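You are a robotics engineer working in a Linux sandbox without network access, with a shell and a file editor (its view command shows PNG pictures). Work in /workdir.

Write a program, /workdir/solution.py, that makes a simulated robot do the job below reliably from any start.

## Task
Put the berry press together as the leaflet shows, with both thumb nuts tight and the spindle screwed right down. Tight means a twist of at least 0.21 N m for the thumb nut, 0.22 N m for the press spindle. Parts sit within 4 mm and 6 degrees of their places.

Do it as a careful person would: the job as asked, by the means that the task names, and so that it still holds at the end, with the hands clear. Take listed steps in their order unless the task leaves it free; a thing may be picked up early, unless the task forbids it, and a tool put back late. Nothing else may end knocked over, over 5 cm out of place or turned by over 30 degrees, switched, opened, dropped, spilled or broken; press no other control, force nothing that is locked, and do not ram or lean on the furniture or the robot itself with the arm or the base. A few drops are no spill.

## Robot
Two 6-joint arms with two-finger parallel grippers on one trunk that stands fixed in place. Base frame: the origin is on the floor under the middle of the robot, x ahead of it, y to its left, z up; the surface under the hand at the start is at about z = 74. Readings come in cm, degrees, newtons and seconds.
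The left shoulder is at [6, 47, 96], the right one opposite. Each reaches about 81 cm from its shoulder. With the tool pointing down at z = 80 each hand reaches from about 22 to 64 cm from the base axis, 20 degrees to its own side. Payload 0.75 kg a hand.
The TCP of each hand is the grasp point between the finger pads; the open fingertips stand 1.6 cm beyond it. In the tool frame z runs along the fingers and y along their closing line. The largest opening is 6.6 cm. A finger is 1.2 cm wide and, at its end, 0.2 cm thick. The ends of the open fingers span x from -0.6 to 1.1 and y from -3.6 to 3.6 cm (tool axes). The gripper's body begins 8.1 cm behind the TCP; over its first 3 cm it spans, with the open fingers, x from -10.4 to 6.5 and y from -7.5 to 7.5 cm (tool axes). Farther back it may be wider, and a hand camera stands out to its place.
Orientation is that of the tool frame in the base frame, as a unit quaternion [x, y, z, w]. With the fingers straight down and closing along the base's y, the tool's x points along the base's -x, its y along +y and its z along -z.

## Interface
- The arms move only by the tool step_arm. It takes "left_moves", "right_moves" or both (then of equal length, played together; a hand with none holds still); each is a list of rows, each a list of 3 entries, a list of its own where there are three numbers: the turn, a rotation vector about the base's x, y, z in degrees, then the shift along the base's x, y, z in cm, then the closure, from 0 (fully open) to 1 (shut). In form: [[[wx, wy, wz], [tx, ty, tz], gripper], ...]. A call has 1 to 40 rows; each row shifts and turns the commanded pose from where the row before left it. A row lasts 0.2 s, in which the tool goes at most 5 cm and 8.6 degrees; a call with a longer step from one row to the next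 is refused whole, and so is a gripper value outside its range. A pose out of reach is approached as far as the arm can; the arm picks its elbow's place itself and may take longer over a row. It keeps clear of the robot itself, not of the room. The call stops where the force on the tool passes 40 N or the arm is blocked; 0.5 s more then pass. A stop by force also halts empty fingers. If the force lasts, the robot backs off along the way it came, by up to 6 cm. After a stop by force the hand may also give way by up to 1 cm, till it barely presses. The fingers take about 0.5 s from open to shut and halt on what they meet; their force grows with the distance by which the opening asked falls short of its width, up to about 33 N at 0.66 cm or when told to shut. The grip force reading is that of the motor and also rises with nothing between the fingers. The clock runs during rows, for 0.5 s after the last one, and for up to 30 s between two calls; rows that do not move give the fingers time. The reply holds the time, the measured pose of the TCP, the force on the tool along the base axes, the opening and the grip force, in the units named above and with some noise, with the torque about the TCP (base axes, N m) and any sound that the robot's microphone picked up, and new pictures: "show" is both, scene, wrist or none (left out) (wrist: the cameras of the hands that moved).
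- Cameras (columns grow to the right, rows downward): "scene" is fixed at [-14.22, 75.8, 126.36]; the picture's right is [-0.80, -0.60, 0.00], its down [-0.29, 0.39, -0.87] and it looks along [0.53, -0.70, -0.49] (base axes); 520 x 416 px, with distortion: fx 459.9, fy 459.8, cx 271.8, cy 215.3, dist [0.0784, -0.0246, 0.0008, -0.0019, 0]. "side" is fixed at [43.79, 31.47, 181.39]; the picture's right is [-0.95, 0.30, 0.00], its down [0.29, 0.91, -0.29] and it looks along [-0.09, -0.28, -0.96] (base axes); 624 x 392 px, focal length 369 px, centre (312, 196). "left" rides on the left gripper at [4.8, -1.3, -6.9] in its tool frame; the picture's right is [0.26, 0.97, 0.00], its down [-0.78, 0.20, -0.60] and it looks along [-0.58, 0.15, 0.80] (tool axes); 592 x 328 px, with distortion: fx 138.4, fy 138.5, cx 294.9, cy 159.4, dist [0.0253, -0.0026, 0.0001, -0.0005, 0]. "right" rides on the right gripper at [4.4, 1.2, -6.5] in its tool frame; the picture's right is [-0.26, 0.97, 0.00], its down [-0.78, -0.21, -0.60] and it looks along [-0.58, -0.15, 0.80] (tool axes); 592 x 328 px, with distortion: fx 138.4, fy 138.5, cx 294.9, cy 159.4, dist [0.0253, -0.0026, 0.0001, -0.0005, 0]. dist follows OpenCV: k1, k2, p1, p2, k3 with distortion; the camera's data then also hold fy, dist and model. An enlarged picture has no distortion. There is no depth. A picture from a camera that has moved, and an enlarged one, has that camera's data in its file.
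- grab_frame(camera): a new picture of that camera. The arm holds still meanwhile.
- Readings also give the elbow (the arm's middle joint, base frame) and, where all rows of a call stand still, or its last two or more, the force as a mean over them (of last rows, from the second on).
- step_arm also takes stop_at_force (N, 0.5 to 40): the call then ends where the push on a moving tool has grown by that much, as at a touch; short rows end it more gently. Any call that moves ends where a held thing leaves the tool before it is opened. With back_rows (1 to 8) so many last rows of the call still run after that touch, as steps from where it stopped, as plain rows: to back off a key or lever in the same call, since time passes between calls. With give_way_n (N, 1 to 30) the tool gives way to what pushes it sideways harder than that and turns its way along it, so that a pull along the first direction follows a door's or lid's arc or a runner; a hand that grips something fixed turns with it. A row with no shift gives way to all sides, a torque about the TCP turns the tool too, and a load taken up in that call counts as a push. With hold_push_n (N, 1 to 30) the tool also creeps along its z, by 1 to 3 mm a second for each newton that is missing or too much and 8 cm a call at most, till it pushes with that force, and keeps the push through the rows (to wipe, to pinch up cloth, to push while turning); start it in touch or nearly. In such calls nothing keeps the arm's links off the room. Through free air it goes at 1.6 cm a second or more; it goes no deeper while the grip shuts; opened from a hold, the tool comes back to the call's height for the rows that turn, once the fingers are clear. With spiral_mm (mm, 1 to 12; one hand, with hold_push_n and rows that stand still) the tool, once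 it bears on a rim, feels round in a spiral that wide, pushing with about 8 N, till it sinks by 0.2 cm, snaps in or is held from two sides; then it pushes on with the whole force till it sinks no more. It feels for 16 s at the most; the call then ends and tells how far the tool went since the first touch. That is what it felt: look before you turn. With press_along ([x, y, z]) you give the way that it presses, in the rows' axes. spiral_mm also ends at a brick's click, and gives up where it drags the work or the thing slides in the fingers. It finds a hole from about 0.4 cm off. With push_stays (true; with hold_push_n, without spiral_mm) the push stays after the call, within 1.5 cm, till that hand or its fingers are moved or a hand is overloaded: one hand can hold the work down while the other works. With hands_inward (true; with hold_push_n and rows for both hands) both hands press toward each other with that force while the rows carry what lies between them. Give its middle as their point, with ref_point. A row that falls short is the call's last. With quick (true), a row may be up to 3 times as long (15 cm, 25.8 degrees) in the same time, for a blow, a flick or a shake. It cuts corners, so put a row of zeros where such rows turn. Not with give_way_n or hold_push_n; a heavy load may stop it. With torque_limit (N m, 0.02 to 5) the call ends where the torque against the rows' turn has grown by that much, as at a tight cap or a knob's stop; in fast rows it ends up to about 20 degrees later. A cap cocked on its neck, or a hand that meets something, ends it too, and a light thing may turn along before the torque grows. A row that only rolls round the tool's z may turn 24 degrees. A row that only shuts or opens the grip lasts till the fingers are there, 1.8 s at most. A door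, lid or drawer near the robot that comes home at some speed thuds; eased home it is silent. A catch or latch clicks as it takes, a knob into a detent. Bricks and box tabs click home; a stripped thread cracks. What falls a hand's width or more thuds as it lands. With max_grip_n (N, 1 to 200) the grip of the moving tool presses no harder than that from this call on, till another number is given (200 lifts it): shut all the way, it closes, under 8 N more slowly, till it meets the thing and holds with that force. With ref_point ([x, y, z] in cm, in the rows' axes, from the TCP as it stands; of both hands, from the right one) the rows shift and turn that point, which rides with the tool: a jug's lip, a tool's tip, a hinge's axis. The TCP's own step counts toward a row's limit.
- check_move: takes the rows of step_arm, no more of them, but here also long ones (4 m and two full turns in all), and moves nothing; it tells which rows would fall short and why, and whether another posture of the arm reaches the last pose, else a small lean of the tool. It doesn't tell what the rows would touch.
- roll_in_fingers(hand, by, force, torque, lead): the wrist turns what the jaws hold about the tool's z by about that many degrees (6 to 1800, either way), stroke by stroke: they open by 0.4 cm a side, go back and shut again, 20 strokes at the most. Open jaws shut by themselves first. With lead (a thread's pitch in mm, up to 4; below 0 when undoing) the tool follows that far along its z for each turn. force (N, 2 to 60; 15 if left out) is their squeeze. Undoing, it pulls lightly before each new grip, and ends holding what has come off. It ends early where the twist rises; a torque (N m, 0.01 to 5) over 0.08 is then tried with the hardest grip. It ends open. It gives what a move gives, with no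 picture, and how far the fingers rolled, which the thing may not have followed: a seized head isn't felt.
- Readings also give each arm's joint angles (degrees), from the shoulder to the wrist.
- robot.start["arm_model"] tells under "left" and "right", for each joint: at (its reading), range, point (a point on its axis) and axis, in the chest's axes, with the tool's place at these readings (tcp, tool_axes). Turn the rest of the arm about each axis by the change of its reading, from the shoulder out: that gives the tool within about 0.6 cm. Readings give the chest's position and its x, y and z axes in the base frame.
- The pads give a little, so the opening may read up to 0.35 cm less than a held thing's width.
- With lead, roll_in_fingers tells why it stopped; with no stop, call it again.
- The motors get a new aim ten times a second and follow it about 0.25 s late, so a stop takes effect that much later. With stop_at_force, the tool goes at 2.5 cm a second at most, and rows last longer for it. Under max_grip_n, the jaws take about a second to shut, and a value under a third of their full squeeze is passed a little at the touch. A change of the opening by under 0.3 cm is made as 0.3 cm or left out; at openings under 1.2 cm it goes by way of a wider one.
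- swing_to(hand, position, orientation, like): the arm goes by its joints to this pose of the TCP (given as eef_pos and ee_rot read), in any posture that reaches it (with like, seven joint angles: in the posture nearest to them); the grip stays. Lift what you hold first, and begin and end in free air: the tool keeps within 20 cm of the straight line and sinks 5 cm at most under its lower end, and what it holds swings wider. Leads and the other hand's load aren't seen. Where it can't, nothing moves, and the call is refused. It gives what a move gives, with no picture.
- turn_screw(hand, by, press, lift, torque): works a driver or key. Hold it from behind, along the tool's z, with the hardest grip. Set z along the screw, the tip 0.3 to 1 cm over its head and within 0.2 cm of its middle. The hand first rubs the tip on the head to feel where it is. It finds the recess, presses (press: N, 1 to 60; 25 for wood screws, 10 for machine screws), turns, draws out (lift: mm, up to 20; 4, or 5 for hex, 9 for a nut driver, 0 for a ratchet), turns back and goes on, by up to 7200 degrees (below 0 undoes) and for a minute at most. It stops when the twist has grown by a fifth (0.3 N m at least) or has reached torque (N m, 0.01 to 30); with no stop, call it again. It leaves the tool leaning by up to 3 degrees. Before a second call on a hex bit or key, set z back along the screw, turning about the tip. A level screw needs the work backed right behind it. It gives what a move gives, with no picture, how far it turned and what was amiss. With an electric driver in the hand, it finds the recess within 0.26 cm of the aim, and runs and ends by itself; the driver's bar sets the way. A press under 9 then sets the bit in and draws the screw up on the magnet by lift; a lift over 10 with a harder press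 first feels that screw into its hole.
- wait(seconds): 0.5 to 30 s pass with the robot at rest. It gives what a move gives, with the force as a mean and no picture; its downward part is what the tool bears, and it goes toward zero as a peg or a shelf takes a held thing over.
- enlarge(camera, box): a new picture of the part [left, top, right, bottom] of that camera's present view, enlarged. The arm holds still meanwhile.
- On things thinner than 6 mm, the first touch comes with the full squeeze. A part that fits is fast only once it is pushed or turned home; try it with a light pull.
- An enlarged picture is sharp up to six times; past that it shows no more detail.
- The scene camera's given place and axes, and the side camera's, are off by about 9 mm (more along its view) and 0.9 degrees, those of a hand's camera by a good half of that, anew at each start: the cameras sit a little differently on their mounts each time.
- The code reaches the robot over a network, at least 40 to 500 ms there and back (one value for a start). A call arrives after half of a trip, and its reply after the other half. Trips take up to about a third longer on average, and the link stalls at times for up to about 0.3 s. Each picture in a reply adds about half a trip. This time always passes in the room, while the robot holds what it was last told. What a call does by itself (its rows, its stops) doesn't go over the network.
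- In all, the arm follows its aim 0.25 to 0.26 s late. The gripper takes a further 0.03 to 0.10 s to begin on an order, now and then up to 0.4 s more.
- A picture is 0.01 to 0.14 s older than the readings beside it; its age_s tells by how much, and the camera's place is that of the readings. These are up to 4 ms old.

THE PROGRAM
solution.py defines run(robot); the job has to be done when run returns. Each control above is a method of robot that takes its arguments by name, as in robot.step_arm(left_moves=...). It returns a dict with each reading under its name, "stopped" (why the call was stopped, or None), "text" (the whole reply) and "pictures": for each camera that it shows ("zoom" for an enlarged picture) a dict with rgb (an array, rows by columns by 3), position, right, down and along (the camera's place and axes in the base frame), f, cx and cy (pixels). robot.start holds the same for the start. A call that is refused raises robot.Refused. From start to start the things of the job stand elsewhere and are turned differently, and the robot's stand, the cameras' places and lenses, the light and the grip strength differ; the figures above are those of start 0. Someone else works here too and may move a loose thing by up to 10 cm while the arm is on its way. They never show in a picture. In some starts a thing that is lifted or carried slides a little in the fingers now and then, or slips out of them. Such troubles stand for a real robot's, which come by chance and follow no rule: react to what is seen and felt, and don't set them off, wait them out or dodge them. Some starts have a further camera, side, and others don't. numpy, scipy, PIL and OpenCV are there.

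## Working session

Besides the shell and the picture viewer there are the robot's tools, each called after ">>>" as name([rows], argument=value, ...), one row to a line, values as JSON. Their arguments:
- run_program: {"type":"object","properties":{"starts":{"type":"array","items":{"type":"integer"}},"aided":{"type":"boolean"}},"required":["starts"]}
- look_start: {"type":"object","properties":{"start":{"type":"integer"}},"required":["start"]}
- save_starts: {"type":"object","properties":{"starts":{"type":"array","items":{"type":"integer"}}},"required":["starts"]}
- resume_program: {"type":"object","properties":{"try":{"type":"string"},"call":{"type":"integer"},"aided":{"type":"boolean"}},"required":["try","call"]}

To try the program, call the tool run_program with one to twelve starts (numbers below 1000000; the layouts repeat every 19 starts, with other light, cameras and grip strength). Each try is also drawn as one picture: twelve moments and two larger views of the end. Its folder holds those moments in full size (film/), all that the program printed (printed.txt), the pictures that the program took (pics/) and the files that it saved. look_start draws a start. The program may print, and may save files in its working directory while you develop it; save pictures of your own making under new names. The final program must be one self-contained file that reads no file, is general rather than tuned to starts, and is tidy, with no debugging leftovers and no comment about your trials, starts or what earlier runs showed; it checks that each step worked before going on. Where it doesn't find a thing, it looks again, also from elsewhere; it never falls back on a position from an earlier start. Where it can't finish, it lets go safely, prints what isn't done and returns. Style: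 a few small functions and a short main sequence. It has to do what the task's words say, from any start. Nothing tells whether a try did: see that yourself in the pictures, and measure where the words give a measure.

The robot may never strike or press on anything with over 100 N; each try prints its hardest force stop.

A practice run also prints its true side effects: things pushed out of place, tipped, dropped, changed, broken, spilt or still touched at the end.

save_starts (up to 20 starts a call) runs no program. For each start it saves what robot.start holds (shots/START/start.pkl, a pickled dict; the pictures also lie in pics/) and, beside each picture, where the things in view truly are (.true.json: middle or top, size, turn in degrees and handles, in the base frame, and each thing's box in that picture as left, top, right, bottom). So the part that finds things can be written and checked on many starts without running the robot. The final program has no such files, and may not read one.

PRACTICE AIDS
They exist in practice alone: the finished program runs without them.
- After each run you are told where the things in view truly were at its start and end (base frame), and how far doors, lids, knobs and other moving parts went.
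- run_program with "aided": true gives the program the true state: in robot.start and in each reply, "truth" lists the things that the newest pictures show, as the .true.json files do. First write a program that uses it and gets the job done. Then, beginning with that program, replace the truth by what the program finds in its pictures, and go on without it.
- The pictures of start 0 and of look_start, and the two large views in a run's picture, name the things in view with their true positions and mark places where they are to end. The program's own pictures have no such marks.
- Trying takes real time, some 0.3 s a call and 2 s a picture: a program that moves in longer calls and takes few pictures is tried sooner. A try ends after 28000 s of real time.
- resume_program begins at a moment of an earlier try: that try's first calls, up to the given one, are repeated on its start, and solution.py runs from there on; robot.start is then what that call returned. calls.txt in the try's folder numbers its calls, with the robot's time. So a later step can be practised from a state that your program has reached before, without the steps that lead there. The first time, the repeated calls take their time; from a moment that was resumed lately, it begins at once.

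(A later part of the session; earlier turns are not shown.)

```bash
cd /workdir/dev; cat act.py lab.py e8.py
```

```text
from see import *


# ------------------------------------------------------------------ getting about, and finding things

PARKED = np.array([0, -5, 90, 0, 80, 0.])
LOOKOUTS = [(-12, 18, 0), (-9, -14, 0), (-12, -28, 0), (4, -30, 0), (-14, -5, 0), (-8, -40, 0), (-8, 40, 0), (5, 25, 0), (10, 0, 0)]
FAINT = 0.3  # with less support than this a part isn't where it is believed to be


def park(bench, hand):
    if norm(hand.read - PARKED) > 10:
        hand.follow(route(hand, PARKED, bench.cloud(hand.load)))


def travel(bench, hand, joints):
    """Takes a hand over the things to these joint readings, with the other one out of the way."""
    park(bench, bench.hands[hand is bench.hands[0]])
    hand.follow(route(hand, joints, bench.cloud(hand.load)))


def get_bearings(bench):
    """Calibrates each hand's camera on its fingers, and finds all cameras' places from the board."""
    for hand in bench.hands:
        views = [hand.picture()]
        bench.calibrate(views)
        for opening in (1.5, 3.5):
            hand.open_to(opening)
            views.append(hand.picture(carry(hand.pose, grid([-1, 1.5], [-2.5, 2.5], [-3, 2]))))
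        bench.calibrate(views)
        hand.open_to(WIDEST)
        bench.look(hand)
    for hand in bench.hands:
        park(bench, hand)
    bench.set_eye()
    bench.lookouts = list(LOOKOUTS)


def missing(bench):
    return [kind for kind in (HOOP, BEAM, RAM, POST, STAVE, SPINDLE, NUT) for _ in range(len(bench.seats[kind]) - sum(part.kind is kind for part in bench.parts))]


def view_from_above(bench, target, distance, slant=0):
    """Brings the nearer hand's camera over a place; returns that hand, or None if neither gets there."""
    for hand in sorted(bench.hands, key=lambda hand: norm(carry(hand.base, hand.shoulder) - target)):
        joints = viewpoint(hand, target, distance, bench.cloud(), slant)
        if joints is not None:
            travel(bench, hand, joints)
            return hand


def survey(bench):
    """Looks from one lookout after another till all parts are known."""
    while bench.lookouts and missing(bench):
        hand = view_from_above(bench, bench.lookouts.pop(0), 30, RNG.uniform(0, 35) * bool(bench.mishaps))
        if hand:
            bench.search(hand, missing(bench))


def forget(bench, part):
    """Gives a part up as lost, to be sought around where it was last."""
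    x, y, _ = part.middle
    bench.parts.remove(part)
    bench.lost.append(part)
    bench.lookouts = [(x + dx, y + dy, 0) for dx, dy in ((0, 0), (-7, 0), (7, 0), (0, -9), (0, 9))] + LOOKOUTS


# ------------------------------------------------------------------ handling

def take_hold(bench, hop):
    """Brings the fingers round the part, as the pictures show it, and shuts them, which centres and squares it."""
    def tool(back=0):
        return backed(part.pose @ hop.grasp, back)

    hand, part, pinch = hop.hand, hop.part, shift(PAD_X, 0, 1)
    height = hover_height(part.kind, part.pose, tool())
    travel(bench, hand, hand.joints_for(tool(height + 1.5)))
    part.loosen(spread(0.05, 1) if hop.source.rise or part.seat else spread(0.25, 1))
    for _ in range(3):
        if bench.look(hand, part) < FAINT and part is not bench.base:
            forget(bench, part)
            raise Mishap(f'the {part.kind.name} is not where it was')
        if norm(carry(part.pose, part.kind.model.corners) - carry(hop.source.pose, part.kind.model.corners), axis=1).max() > 2:
            raise Mishap(f'the {part.kind.name} lies otherwise than planned')
        off = hand.off(tool(height))
        hand.move(tool(height), 0.25)
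        if off < 1.2:
            break
    hand.open_to(hop.width + PLAY)
    hand.hop = hop
    hand.move(tool(), 0.2, pace=0.8)
    hand.open_to(0, tool())
    if abs(hand.opening - hop.width + 0.15) > 0.35:
        raise Mishap(f'the fingers missed the {part.kind.name}')
    x, _, z, _, swing, _ = gap(shift(), inv(hand.pose @ pinch) @ tool() @ pinch)
    return pinch @ shift(x, 0, z) @ ry(swing) @ inv(hop.grasp @ pinch)


def pick_up(bench, hop):
    hand, part = hop.hand, hop.part
    hand.hold, hand.load, part.doubt = take_hold(bench, hop), part, 0
    part.loosen(spread((0.15, 0.05, 0.15), (2, 2, 1.5), inv(hand.hold) @ shift(PAD_X, 0, 1)))
    hand.follow(hand.line(shift(z=hop.source.rise + 2) @ hand.pose, pace=0.8), free=not hop.source.rise)


def let_go(hand):
    """Opens the fingers and takes them clear."""
    hop, hand.hop, hand.load = hand.hop, None, None
    hand.open_to(max(hop.width + PLAY, hand.opening))
    hand.follow(hand.line(backed(hand.pose, hover_height(hop.part.kind, hop.part.pose, hand.pose)), pace=0.8))
    hand.open_to(WIDEST)


def watch_load(bench, hop):
    """Finds how the load lies in the fingers, and where its spot is."""
    hand, part = hop.hand, hop.part
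    part.loosen(spread((0.1, 0.02, 0.1), (0.7, 2, 0.5), inv(hand.hold) @ shift(PAD_X, 0, 1)))
    bench.look(hand, part, carry(shift(z=hop.spot.rise) @ hop.spot.pose @ hop.turn, part.kind.model.corners * [1.3, 1.3, 0]))


def heights(hop):
    """How far the lowest and the highest edge of the part's foot are over its spot."""
    over = (carry(hop.part.pose, hop.part.kind.foot) - carry(hop.spot.pose @ hop.turn, hop.part.kind.foot))[:, 2]
    return over.min(), over.max()


def sink(hand, bottom, step):
    """Goes down onto a pose in steps, so short that it never presses hard, till it is there or the load is held up."""
    while (before := hand.pose[2, 3] - bottom[2, 3]) > -0.1:
        wanted = min(step, max(before + 0.3, 0.6))
        hand.follow(hand.line(shift(z=before - wanted) @ bottom, pace=0.5), free=False)
        if before - hand.pose[2, 3] + bottom[2, 3] < 0.35 * wanted or hand.force[2] > 12:
            break


def lower(bench, hop):
    """Lowers the load onto its spot; where it is held up, lifts it a little and aims anew."""
    def tool(height, aside=(0, 0)):
        return shift(*aside, height) @ hop.spot.pose @ hop.turn @ inv(hand.hold)

    hand, rise = hop.hand, hop.spot.rise
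    travel(bench, hand, hand.joints_for(tool(rise + 4)))
    watch_load(bench, hop)
    for attempt in range(8):
        aside = RNG.standard_normal(2) * 0.025 * min(attempt, 4)
        if heights(hop)[0] > rise:
            hand.move(tool(rise + 1.1), 0.25)
            watch_load(bench, hop)
            hand.move(tool(rise + 0.45, aside), 0.09 if rise else 0.3, pace=0.5)
            hand.follow(hand.line(tool(rise - 0.4, aside), pace=0.4), free=False)
        sink(hand, tool(0, aside), np.clip(rise / 4, 0.8, 2))
        bench.base.loosen(sliding(0.1))
        watch_load(bench, hop)
        low, high = heights(hop)
        if high < 0.33:
            return
        hand.follow(hand.line(shift(z=rise + 1 - low if high > rise - 0.8 else 0.8) @ hand.pose, pace=0.5), free=False)
    raise Mishap(f'the {hop.part.kind.name} does not go down')


def put_down(bench, hop):
    """Lowers the load, lets it go, and looks where it has come to rest."""
    lower(bench, hop)
    part = hop.part
    let_go(hop.hand)
    part.pose, part.doubt = hop.spot.pose @ hop.turn, 0
    part.loosen(spread((0.1, 0.1, 0.2), 2))
    if bench.look(hop.hand, part) < FAINT:
        forget(bench, part)


def free_hands(bench):
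    """After a mishap: puts back what is still held, gives up what fell, and takes the fingers clear."""
    for hand in bench.hands:
        hop = hand.hop
        if hand.load and hand.opening < hop.width - 0.55:
            if hop.spot and norm((hop.part.pose - hop.spot.pose)[:2, 3]) < 1.5:
                hop.part.pose = hop.spot.pose @ hop.turn
            forget(bench, hop.part)
        elif hand.load and hop.spot and hop.spot is not hop.source:
            hand.hop = hop._replace(spot=hop.source, turn=shift())
            hand.follow(hand.line(shift(z=max(hop.spot.rise + 2 - heights(hop)[0], 0)) @ hand.pose, pace=0.8), free=False)
            put_down(bench, hand.hop)
        if hand.hop:
            let_go(hand)


# ------------------------------------------------------------------ the steps of the job; each is repeated till it tells that it is done

def shift_part(bench, parts, goals):
    """Makes the first hop of the way of one of these parts to one of the goals."""
    hop = plan(bench, parts, goals, whim=min(bench.mishaps, 3))
    if not hop:
        raise Mishap(f'no grasp is found for the {parts[0].kind.name}')
    pick_up(bench, hop)
    put_down(bench, hop)


def set_aside(bench, part, way=np.zeros((0, 2))):
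    """Moves a part to a free place. A beam on its side is let go half turned back, so that it comes to lie flat."""
    rest = BEAM.grounded(ry(45)) if part.kind is BEAM and lean(part.pose) > 60 else part.kind.parks[0][0]
    shift_part(bench, [part], free_places(bench, part.kind, rest, np.vstack([bench.cloud(part), np.c_[way, np.ones(len(way))]])))


def make_room(bench):
    """Clears the base's way."""
    _, blockers, swept = way_in(bench)
    if blockers:
        set_aside(bench, blockers[0], swept)
    return not blockers


def slide_base(bench, place, within):
    """Pulls or pushes the base toward a place."""
    base = bench.base
    if norm(place - base.pose[:2, 3]) < within:
        return True
    hop, way = plan_slide(bench, place)
    if not hop:
        raise Mishap('no grasp is found for the base')
    take_hold(bench, hop)
    start = hop.hand.pose
    hop.hand.haul(way)
    bench.adjust(base, np.r_[carry(inv(base.pose), hop.hand.pose[:3, 3]) - carry(inv(base.pose), start[:3, 3]), 0, 0, 0] * [1, 1, 0, 0, 0, 0])
    base.stray = np.zeros(6)
    base.loosen(sliding(0.7))
    let_go(hop.hand)
    bench.look(hop.hand, base)


def fill(bench, kind, seat):
    """Brings a part of this kind into its seat."""
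    parts = bench.loose(kind)
    for part in parts:
        step = gap(seat.pose, kind.nearest(part.pose, seat.pose) if seat.turns is None else part.pose)
        if norm(step[:3]) < 0.35 and norm(step[3:5 + (seat.turns is None)]) < 5:
            part.seat = seat
            return True
    if not parts:
        bench.lookouts = list(LOOKOUTS)
        raise Mishap(f'no {kind.name} is to be seen')
    if kind is BEAM and lean(parts[0].pose) > 60:
        set_aside(bench, parts[0])
    else:
        shift_part(bench, parts, [seat])


def turn_once(bench, part):
    """One clockwise stroke on a nut or the spindle. Tells after how many degrees the twist stopped it, if it did."""
    hop, angle = plan_stroke(bench, part)
    if not hop:
        raise Mishap(f'no grasp is found to turn the {part.kind.name}')
    hand, pitch = hop.hand, THREADS[part.kind][0]
    hand.hold, hand.load = take_hold(bench, hop), part
    hand.carry_load()
    start, axis = hand.pose, shift(*part.pose[:3, 3])
    tools = [axis @ shift(z=-pitch * a / 360) @ rz(-a) @ inv(axis) @ start for a in np.arange(5, angle + 1, 5)]
    stopped = hand.follow(hand.joints_for(np.array(tools)), free=False, torque_limit=0.33)
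    turned = (10 - heading(hand.pose @ inv(start))) % 360 - 10
    let_go(hand)
    part.loosen(spread(0.1, (1, 1, 5)))
    bench.base.loosen(sliding(0.15))
    return turned if stopped else None


def tighten(bench, part, stops):
    """Turns on till the part is right down, and two strokes in a row have ended at the twist's limit, the second at once."""
    stops.append(turn_once(bench, part))
    return len(stops) > 1 and None not in stops[-2:] and stops[-1] < 40 and part.pose[2, 3] < THREADS[part.kind][1] + 0.3


def persist(bench, step, *args):
    bench.mishaps = 0
    for _ in range(45):
        try:
            free_hands(bench)
            survey(bench)
            if step(bench, *args):
                return True
        except Mishap as mishap:
            bench.mishaps += 1
            print('Trying again:', mishap)
            if bench.mishaps > 7:
                break
    return False
from act import *
import pickle,time,os,sys,functools,traceback
np.set_printoptions(precision=2,suppress=True,linewidth=220)
KINDS={k.name:k for k in [*SEATS,BASE]}; KIND={'oak stave':STAVE,'basket hoop':HOOP,'press ram':RAM,'hollow post':POST,'press beam':BEAM,'thumb nut':NUT,'press spindle':SPINDLE}
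BASES={0:(45,7),7:(45,7),10:(45,7),1:(45,2),11:(45,2),2:(50,-8),3:(40,-8),15:(40,-8),4:(40,2),5:(40,2),8:(40,2),6:(55,-3),9:(45,-13),16:(45,-13),12:(45,-3),13:(45,-3),14:(55,2),17:(55,2),18:(45,-8)}
class L: n=0; t=0; truth=[]; robot=None; bench=None; k=0; f=None; start=0; last={}
def log(*a):
    if L.f is None: L.f=open('log.txt','a')
    print(f'[{L.n} {L.t:.0f}s]',*a,file=L.f,flush=True)
class Rec:
    def __init__(s,robot):
        s.r=robot; s.start=robot.start; s.Refused=robot.Refused; L.robot=s; L.truth=robot.start.get('truth',[])
        L.start=int(os.getcwd().split('start')[-1])
    def __getattr__(s,n):
        f=getattr(s.r,n)
        def g(**k):
            r=f(**k); L.n+=1; L.t=r.get('t',L.t); L.truth=r.get('truth') or L.truth
            if 't' in r: L.last=r
            if r.get('stopped'): log('STOPPED',r['stopped'])
            for line in r.get('text','').split('\n'):
                if 'sound' in line.lower() or 'heard' in line.lower(): log('SOUND',line)
            return r
        return g
def true_of(part):
    T=L.truth['things'] if isinstance(L.truth,dict) else L.truth
    c=[(np.array(t['centre'])-[*BASES[L.start%19],75.2]-part.middle,t) for t in T if KIND.get(t['name']) is part.kind and 'centre' in t]
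    if not c: return ''
    d,t=min(c,key=lambda x:norm(x[0])); return f"true-est {d} tilt {t['tilt']} yaw {t['yaw']}"
class Pk(pickle.Pickler):
    def persistent_id(s,o):
        if isinstance(o,Kind): return ('kind',o.name)
        if o is L.robot and o is not None: return ('robot',)
class Up(pickle.Unpickler):
    def persistent_load(s,p): return KINDS[p[1]] if p[0]=='kind' else L.robot
    def find_class(s,m,n): return globals()[n] if n in globals() and not m.startswith(('numpy','scipy')) else super().find_class(m,n)
class Box: pass
def dump(o,name):
    mod=sys.modules.setdefault(Bench.__module__,Box())
    for c in (Bench,Eye,Hand,Part,View,Spot,Hop,Edges): setattr(mod,c.__name__,c)
    with open(name,'wb') as f: Pk(f).dump(o)
def load(name): return Up(open(name,'rb')).load()
def checkpoint(bench,*more): dump((L.n,bench,*more),f'ck{L.n}.pkl'); log('CHECKPOINT')
def draw(bench,view,wanted=None,s=1):
    sc=bench.scene(view); e=view.outline(sc,wanted if wanted is not None else range(1,len(GROUND)+len(bench.parts)+2),4)
    im=cv2.resize(np.clip(view.rgb,0,255).astype(np.uint8),None,fx=s,fy=s,interpolation=cv2.INTER_CUBIC)
    if len(e.point):
        _,miss,w=view.match(e,4)
        for p,m,ww in zip((view.project(e.point)+.5)*s-.5,miss,w):
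            cv2.circle(im,(int(round(p[0])),int(round(p[1]))),1 if s>1 or view.f[0]>200 else 0,(0,255,0) if abs(m)<max(1.2,view.f[0]/250) and ww>.3 else (255,0,0),-1)
    return im
def wrap(owner,name,after=None,before=None):
    f=globals()[name] if owner is None else getattr(owner,name)
    @functools.wraps(f)
    def g(*a,**k):
        pre=before(*a,**k) if before else None
        r=f(*a,**k)
        if after: after(r,pre,*a,**k)
        return r
    if owner is None: globals()[name]=g
    else: setattr(owner,name,g)
SEEN=[]
def snap(bench,tag=''):
    os.makedirs('ov',exist_ok=True)
    if SEEN:
        im=np.hstack([cv2.resize(x,(x.shape[1]*328//x.shape[0],328),interpolation=cv2.INTER_AREA) for x in (draw(bench,v) for v in SEEN[-3:])]); cv2.putText(im,f'{L.n} {tag}',(5,322),0,.5,(255,255,0),1)
        cv2.imwrite(f'ov/{L.n:04d}.jpg',im[...,::-1])
    SEEN.clear()
def slim(v):
    import copy
    w=copy.copy(v); w.maps={}; w.rgb=np.clip(v.rgb+.5,0,255).astype(np.uint8); return w
def keep(bench,views,*more):
    os.makedirs('st',exist_ok=True)
    for h in (*bench.hands,bench.eye): h.lens.rgb=None; h.lens.valid=None
    dump((bench,[slim(v) for v in views],*more),f'st/{L.n:04d}.pkl')
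def restore(name):
    b,views,*more=load(name)
    for v in views: v.rgb=v.rgb.astype(np.float32)
    return (b,views,*more)
def instrument():
    for c in Hand,Eye: wrap(c,'picture',lambda r,pre,*a,**k:SEEN.append(r))
    wrap(Bench,'set_eye',lambda r,pre,b:(log(f'eye q{r:.2f}',gap(pre,b.eye.pose),gap(shift(),b.base.pose)),keep(b,SEEN[-3:]),snap(b)),lambda b:b.eye.pose)
    def looked(r,pre,b,hand,part=None,*a,**k):
        if not part: r=0
        log(f'look {hand.side[0]} b{b.bearing:.2f} q{r:.2f} hand',gap(pre[0],hand.pose),*([part.kind.name,gap(pre[1],part.pose),'at',part.middle,f'lean {lean(part.pose):.1f}',true_of(part)] if part else []),'base',gap(shift(),b.base.pose)[[0,1,5]])
        keep(b,SEEN[-3:],b.parts.index(part) if part else None); snap(b,f'q{r:.2f}')
    wrap(Bench,'look',looked,lambda b,hand,part=None,*a,**k:(hand.pose,part.pose if part else None))
    def ident(r,pre,b,views,kind):
        view=views[0]
        if r[1] is None or len(views)<2: return
        log(f'identify {kind.name} q{r[0]:.2f}',r[1].middle,f'lean {lean(r[1].pose):.0f}',true_of(r[1])); keep(b,views,kind)
        b.parts.append(r[1]); os.makedirs('ov',exist_ok=True); cv2.imwrite(f'ov/{L.n:04d}i.jpg',np.hstack([cv2.resize(x,(x.shape[1]*328//x.shape[0],328)) for x in (draw(b,v,[b.index(r[1])]) for v in views)])[...,::-1]); b.parts.pop()
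    wrap(Bench,'identify',ident)
    wrap(Bench,'pin',lambda r,pre,b,t,v,w,wi,en:log(f'pin {t.side if t in b.hands else t.kind.name} q{r:.2f}',gap(pre,t.pose)) if wi and (r<.35 or norm(gap(pre,t.pose)[:3])>1) else 0,lambda b,t,*a:t.pose)
    def fol(r,pre,h,path,*a,**k):
        log(f'  follow {len(path)} miss',gap(h.tool_at(path[-1]),h.pose),'F',h.force.round(1),'M',h.torque,'lead',h.lead[1:3],*(['foot',h.load.pose[:3,3]] if h.load else []))
    wrap(Hand,'follow',fol)
    wrap(Hand,'haul',lambda r,pre,h,way:log('HAUL',way,gap(pre,h.pose),'F',h.force.round(1),h.opening),lambda h,*a:h.pose)
    wrap(Hand,'send',lambda r,pre,h,rows,*a,**k:log('   send',h.pose[:3,3],'F',h.force.round(1),h.opening) if len(rows)==3 else 0)
    wrap(Hand,'open_to',lambda r,pre,h,o,*a,**k:log(f'  open {o:.2f} -> {h.opening} F{L.last[h.side+"_grasp_force"]}',gap(pre,h.pose)),lambda h,*a,**k:h.pose)
    def planned(r,pre,b,parts,goals,*a,**k):
        log('PLAN',parts[0].kind.name,*((r.part.middle,r.hand.side,r.width,f'tilt {180-lean(r.part.pose@r.grasp):.0f}>{180-lean((r.spot.pose@r.turn)@r.grasp):.0f} to',(r.spot.pose@r.turn)[:3,3],r.hand.joints_for((r.spot.pose@r.turn)@r.grasp).round()) if r else ['NONE']))
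    wrap(None,'plan',planned)
    wrap(None,'plan_stroke',lambda r,pre,b,p:log('STROKE',p.kind.name,p.pose[:3,3],r[1],*([r[0].hand.side,f'tilt {180-lean(r[0].grasp):.0f}'] if r[0] else [])))
    wrap(None,'turn_once',lambda r,pre,b,p:log('TURNED',r))
    wrap(None,'forget',lambda r,pre,b,p:log('FORGET',p.kind.name,p.middle,true_of(p)))
    wrap(None,'persist',lambda r,pre,b,step,*a,**k:(log('DONE' if r else 'FAILED',step.__name__,getattr(a[0],'name',getattr(getattr(a[0],'kind',0),'name','')) if a else '',f'mishaps {b.mishaps} cpu {time.process_time():.0f}'),checkpoint(b)))
    init=Mishap.__init__
    Mishap.__init__=lambda s,*a:(init(s,*a),log('MISHAP',*a))[0]
def resume(robot,path):
    Rec(robot); L.n,*r=load('/workdir/runs/'+path); return r
def guarded(f):
    @functools.wraps(f)
    def g(robot):
        instrument()
        try: f(robot)
        except SystemExit: pass
        except Exception: t=traceback.format_exc(); log(t); print('CRASH',t[-350:])
    return g
def job(bench):
    if norm(bench.base.pose[:2,3])<1 and not any(p.seat for p in bench.parts):
        if not persist(bench,make_room): return 'room'
        for stop in way_in(bench)[0]:
            if not persist(bench,slide_base,stop,1.2): return 'slide'
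    for kind in SEATS:
        for seat in filling_order(bench,kind):
            if not any(p.seat is seat for p in bench.parts) and not persist(bench,fill,kind,seat): return kind.name
            if kind in THREADS and not persist(bench,tighten,next(p for p in bench.parts if p.seat is seat),[]): return 'tight '+kind.name
        if kind.name==UNTIL: return 'until'
    if not persist(bench,slide_base,np.zeros(2),4): return 'back'
UNTIL='beam'
@guarded
def run(robot):
    bench=Bench(Rec(robot)); get_bearings(bench)
    print('left:',job(bench))
    for hand in bench.hands: park(bench,hand)
```

```bash
cd /workdir; cat dev/sub.py; cat lg.sh m.sh bm.sh; grep -h "look" runs/030_start*/log.txt | grep -E "beam|ram|hoop" | awk '{print $6, $0}' | sed -E 's/.* q([0-9.]+) hand.*\] (beam|ram|hoop) .*/\2 \1/' | sort | awk '{a[$1]=a[$1]" "$2} END{for(k in a) print k, a[k]}'
```

```text
def sub(f,a,b):
    s=open('/workdir/dev/'+f).read(); assert s.count(a)==1,(f,a,s.count(a)); open('/workdir/dev/'+f,'w').write(s.replace(a,b))
#!/bin/bash
# lg.sh run from to : compact log
awk -v a=$2 -v b=$3 '{n=substr($1,2)+0; if(n>=a&&n<=b)print}' runs/$1/log.txt | sed 's/ M \[[^]]*\]//; s/  */ /g; s/\[ /[/g; s/ \]/]/g; s/ hand \[[^]]*\]//; s/ lead \[[^]]*\]//; s/\(miss \[[^ ]* [^ ]* [^ ]*\)[^]]*/\1/; s/ [0-9]*s\]/]/; s/\([^0-9]\)0\./\1./g; s/follow/f/' | grep -v ' open ' | cut -c1-200
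#!/bin/bash
# m.sh run pattern cols [scale] : montage of overlays
python - "$@" <<'P'
import sys,glob,cv2; sys.path.insert(0,'/workdir/dev'); from ld import mont
fs=[]
for p in sys.argv[2].split(','): fs+=sorted(glob.glob(f'/workdir/runs/{sys.argv[1]}/ov/{p.zfill(4) if p.isdigit() else p}.jpg'))
print([f.split('/')[-1][:-4] for f in fs]); mont([cv2.imread(f) for f in fs],int(sys.argv[3]),rgb=False,s=float(sys.argv[4]) if len(sys.argv)>4 else 1)
P
#!/bin/bash
# base movements in a run
python - $1 <<'P'
import re,sys,numpy as np
last=None;plan=''
for l in open(f'/workdir/runs/{sys.argv[1]}/log.txt'):
    if 'PLAN' in l or 'STROKE' in l: plan=re.sub(r'\s+',' ',l)[:130]
    m=re.search(r'^\[(\d+).* look .*base \[([^\]]*)\]$',l.strip())
    if m:
        b=np.array(m[2].split(),float)
        if last is not None and (np.abs(b-last)*[1,1,.2]).max()>.4 and 'PLAN base' not in plan: print(m[1],last,'->',b,plan)
        last=b
P
beam  0.11 0.35 0.39 0.39 0.42 0.43 0.43 0.44 0.44 0.44 0.45 0.46 0.47 0.47 0.48 0.49 0.50 0.60 0.60 0.61 0.64 0.64 0.66 0.66 0.67 0.68 0.68 0.68 0.70 0.71 0.71 0.72 0.72 0.72 0.72 0.72 0.72 0.73 0.73 0.73 0.73 0.74 0.74 0.75 0.75 0.76 0.76 0.76 0.76 0.77 0.78 0.78 0.79 0.79 0.82 0.82 0.83 0.83 0.83 0.84 0.84 0.85 0.85 0.85 0.85 0.85 0.85 0.85 0.85 0.85 0.85 0.85 0.85 0.86 0.86 0.86 0.86 0.86 0.86 0.86 0.86 0.86 0.86 0.86 0.86 0.86 0.86 0.86 0.86 0.86 0.86 0.86 0.86 0.87 0.87 0.87 0.87 0.87 0.87 0.88 0.88 0.88 0.88 0.89 0.89 0.89 0.89 0.89 0.89 0.90 0.90 0.90 0.90 0.90 0.90 0.90 0.91 0.91 0.91 0.91 0.91 0.91 0.91 0.91 0.91 0.91 0.91 0.91 0.91 0.91 0.92 0.92 0.92 0.92 0.92 0.93 0.93 0.93 0.93 0.93 0.93 0.93 0.93 0.93 0.93 0.93 0.93 0.93 0.93 0.93 0.93 0.94 0.94 0.94 0.94 0.94 0.94 0.94 0.94 0.94 0.94 0.95 0.95 0.95 0.95 0.95 0.96 0.96 0.96 0.96 0.96 0.96 0.96
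ram  0.00 0.30 0.33 0.49 0.50 0.52 0.60 0.61 0.61 0.62 0.63 0.66 0.68 0.68 0.69 0.69 0.70 0.70 0.71 0.71 0.71 0.72 0.72 0.73 0.74 0.76 0.76 0.76 0.76 0.77 0.77 0.77 0.78 0.78 0.79 0.79 0.79 0.80 0.81 0.82 0.82 0.82 0.83 0.87 0.87 0.88 0.88 0.90 0.90
hoop  0.67 0.68 0.68 0.69 0.69 0.69 0.70 0.70 0.70 0.71 0.71 0.71 0.71 0.71 0.72 0.72 0.72 0.72 0.74 0.75 0.75 0.75 0.75 0.76 0.76 0.76 0.76 0.76 0.77 0.77 0.77 0.78 0.78 0.78 0.78 0.78 0.78 0.78 0.78 0.78 0.79 0.79 0.79 0.79 0.80 0.80 0.80 0.81 0.82 0.82 0.82 0.82 0.83 0.83 0.83 0.83 0.83 0.83 0.84 0.84 0.84 0.85 0.85 0.85 0.85 0.85 0.85 0.86 0.86 0.87 0.87 0.88 0.89 0.89 0.90 0.92 0.92 0.92 0.93 0.93 0.93 0.93 0.93 0.94
```

```bash
cd /workdir; ./lg.sh runs/030_start1 588 650 2>/dev/null | grep -v send | cut -c1-200 | head -70
```

```text
(no output)
```

```bash
cd /workdir; ./lg.sh 030_start1 588 680 | grep -v send | cut -c1-200 | head -80
```

```text
[588] look l b.62 q.93 post [.05 .07 .04 .12 .02 .] at [-6.96 11.88 7.56] lean .1 true-est [.06 .02 -.06] tilt 0 yaw -141.0 base [-6.81 3.23 1.23]
[588] DONE fill post mishaps 0 cpu 149
[588] CHECKPOINT
[588] PLAN beam [-13.89 23.84 .99] left 3.2 tilt 0>0 to [-6.83 3.24 13.03] [-53. 51. 49. 2. 81. 41.]
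[589] f 9 miss [-.39 .09 .08] F [1.7 -1. 4.]
[592] look l b.60 q.91 beam [.02 . -.01 -.06 .01 .03] at [-13.87 23.84 .99] lean .5 true-est [.07 .06 .01] tilt 0 yaw -90.0 base [-6.81 3.24 1.22]
[593] f 2 miss [.14 -.11 .22] F [-5.3 4. 2.8]
[595] f 5 miss [.2 .01 .3] F [1.8 -1.5 3.8]
[596] f 1 miss [.19 .03 .09] F [-5.1 4.6 2.3]
[598] f 3 miss [-.02 . -.22] F [.2 -.3 -11.4] foot [-13.82 23.85 1.76]
[599] f 17 miss [.06 -.19 -1.1] F [-10.2 14. -6.7] foot [-6.77 3.1 19.33]
[602] look l b.65 q.93 beam [.02 -.15 .09 -.07 .21 .16] at [-6.75 2.93 20.43] lean 1.1 true-est [.05 .07 -.13] tilt 1 yaw -89.0 base [-6.79 3.25 1.21]
[603] f 2 miss [-.17 -.09 .36] F [13. -17.6 -1.5] foot [-6.97 3.14 17.88]
[606] look l b.65 q.93 beam [-.02 .01 .04 -.2 -.03 -.01] at [-6.99 3.17 18.92] lean .9 true-est [.09 .13 -.12] tilt 1 yaw -89.0 base [-6.8 3.25 1.19]
[607] f 3 miss [.13 -.12 .58] F [.4 -1.2 .6] foot [-6.67 3.09 17.45]
[608] f 2 miss [.17 -.03 .39] F [-8.4 10.6 -5.9] foot [-6.63 3.2 17.27]
[609] f 1 miss [.14 .05 .4] F [-5.1 6.3 -4.2] foot [-6.67 3.29 17.28]
[610] f 1 miss [.08 .09 .31] F [-10.3 13.7 -6.5] foot [-6.74 3.34 17.19]
[611] f 3 miss [.09 .11 .49] F [6.3 -7.9 9.2] foot [-6.72 3.36 16.52]
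[612] f 2 miss [-.06 -. .29] F [-.7 1.3 -.3] foot [-6.86 3.25 15.95]
[613] f 2 miss [-.06 . .53] F [1.1 -1.9 .8] foot [-6.87 3.25 15.64]
[614] f 2 miss [-.06 . .57] F [1.8 -2.3 .5] foot [-6.87 3.24 15.36]
[617] look l b.68 q.91 beam [-.05 .04 -.08 .52 .35 -.] at [-6.91 3.28 16.27] lean .1 true-est [.11 .12 -.07] tilt 0 yaw -89.0 base [-6.8 3.23 1.21]
[618] f 2 miss [.05 -.11 .26] F [1.8 -2.2 -9.6] foot [-6.86 3.16 16.33]
[619] f 2 miss [-.06 -.04 .16] F [.9 -2.4 -1.5] foot [-6.86 3.23 15.63]
[620] f 2 miss [-.08 -.03 .48] F [1.2 -2.5 .8] foot [-6.88 3.24 15.26]
[621] f 2 miss [-.04 -.05 .68] F [5. -7.2 8.7] foot [-6.83 3.22 15.1]
[624] look l b.68 q.91 beam [-.07 .05 -.01 .38 .2 .03] at [-6.9 3.27 16.09] lean .3 true-est [.1 .13 -.09] tilt 1 yaw -89.0 base [-6.8 3.23 1.21]
[625] f 2 miss [-.03 -.03 .23] F [2.4 -3.6 -9.3] foot [-6.91 3.23 16.12]
[626] f 2 miss [-.02 .1 .33] F [-8.4 10.2 -4.8] foot [-6.79 3.21 15.6]
[627] f 2 miss [-.03 .12 .42] F [3. -4.5 2.] foot [-6.8 3.24 15.17]
[628] f 2 miss [-.02 .11 .78] F [-8. 9.4 -.7] foot [-6.78 3.23 15.1]
[631] look l b.67 q.91 beam [-.02 .04 -.01 .45 .11 .04] at [-6.81 3.27 16.09] lean .2 true-est [.11 .13 -.09] tilt 1 yaw -89.0 base [-6.79 3.24 1.21]
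[632] f 2 miss [-.09 -.03 .36] F [1.3 -2.7 -9.3] foot [-6.88 3.23 16.25]
[633] f 2 miss [-.06 -.01 .63] F [-5.6 6. -1.8] foot [-6.74 3.13 16.03]
[636] look l b.66 q.91 beam [. .02 -.02 -.12 .07 .04] at [-6.74 3.17 17.01] lean .9 true-est [.04 .13 -.11] tilt 1 yaw -89.0 base [-6.8 3.23 1.18]
[637] f 4 miss [.15 -.08 .22] F [2.7 -4. -8.4] foot [-6.58 3.07 17.78]
[638] f 1 miss [.16 .14 .39] F [-8. 10.2 -6.8] foot [-6.64 3.36 17.92]
[639] f 1 miss [.08 .07 .4] F [-6.7 8.3 -4.2] foot [-6.72 3.29 17.93]
[642] look l b.67 q.93 beam [-.04 .03 -. -.09 .06 .02] at [-6.77 3.33 18.92] lean .6 true-est [.07 .07 -.12] tilt 1 yaw -89.0 base [-6.8 3.23 1.2]
[643] f 3 miss [.06 .08 .2] F [.2 .1 -.4] foot [-6.88 3.37 17.07]
[644] f 1 miss [.1 -.03 .43] F [-9.8 12.9 -6.9] foot [-6.84 3.25 17.3]
[645] f 1 miss [.06 .01 .12] F [2.5 -2.8 -.] foot [-6.88 3.3 16.99]
[646] f 3 miss [.04 .02 .5] F [1. -.2 .2] foot [-6.9 3.3 16.52]
[647] f 2 miss [.04 -.05 .52] F [2.3 -3. 1.] foot [-6.9 3.23 16.19]
[648] f 2 miss [.03 -.05 .34] F [4.4 -4.9 .8] foot [-6.9 3.23 15.68]
[649] f 2 miss [.01 -.03 .36] F [6. -7.1 1.4] foot [-6.91 3.24 15.19]
[650] f 2 miss [.04 -.12 .68] F [-1.8 3.1 -.1] foot [-6.89 3.14 15.02]
[653] look l b.67 q.91 beam [-.03 .08 . .31 .09 -.03] at [-6.93 3.23 16.02] lean .6 true-est [.03 .07 -.12] tilt 1 yaw -89.0 base [-6.8 3.25 1.23]
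[654] f 2 miss [-.01 -.15 .24] F [2.1 -1.9 -9.4] foot [-6.92 3.06 16.07]
[655] f 2 miss [-.02 -.04 .48] F [1.4 -1.8 .1] foot [-6.9 3.29 15.69]
[656] f 2 miss [-.04 -.07 .57] F [3.8 -3.9 1.3] foot [-6.92 3.25 15.41]
[659] look l b.67 q.91 beam [-.02 .02 -.02 -.15 .03 -.05] at [-6.95 3.28 16.39] lean .9 true-est [.05 .12 -.09] tilt 1 yaw -89.0 base [-6.8 3.24 1.23]
[660] f 2 miss [.08 -.11 .4] F [1.6 -1.4 -9.1] foot [-6.85 3.15 16.59]
[661] f 2 miss [-. -.01 .58] F [-9. 12.2 -5.6] foot [-6.92 3.24 16.33]
[664] look l b.66 q.90 beam [-.02 .02 .02 -.19 .02 -.05] at [-6.94 3.27 17.35] lean .7 true-est [.04 .13 -.05] tilt 1 yaw -89.0 base [-6.8 3.24 1.2]
[665] f 3 miss [.06 -.17 .12] F [1.8 -2.1 -9.5] foot [-6.86 3.08 17.64]
[666] f 1 miss [-.06 -.1 .29] F [-9.3 11.9 -6.1] foot [-6.87 3.12 17.81]
[669] look l b.67 q.93 beam [-.01 .03 . -.16 .15 -.05] at [-6.89 3.16 18.82] lean .6 true-est [.09 .14 -.12] tilt 1 yaw -89.0 base [-6.8 3.25 1.21]
[670] f 2 miss [-.04 -.14 .31] F [1.5 -2.1 .7] foot [-6.86 3.11 17.18]
[671] f 1 miss [-.02 -.08 .26] F [-1. 1. -1.2] foot [-6.84 3.17 17.13]
[672] f 1 miss [-.02 -.07 .23] F [-2.2 2.8 -1.8] foot [-6.84 3.18 17.1]
[673] f 1 miss [.01 -.04 .21] F [-3.4 3.6 -3.] foot [-6.81 3.21 17.08]
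[674] f 3 miss [.04 -.05 .33] F [-1.6 1.3 -1.8] foot [-6.77 3.21 16.36]
[675] f 2 miss [-.08 -.03 .42] F [3.1 -5. .8] foot [-6.88 3.23 15.93]
[676] f 2 miss [-.07 -.02 .57] F [1.2 -2.2 1.] foot [-6.87 3.23 15.65]
[679] look l b.66 q.91 beam [-.05 .05 -.05 .11 .01 .11] at [-6.94 3.28 16.6] lean .6 true-est [.04 .12 -.1] tilt 1 yaw -89.0 base [-6.8 3.24 1.21]
[680] f 4 miss [.13 -.16 .44] F [.3 -1. -8.9] foot [-6.78 3.12 17.9]
[680] MISHAP the beam does not go down
```

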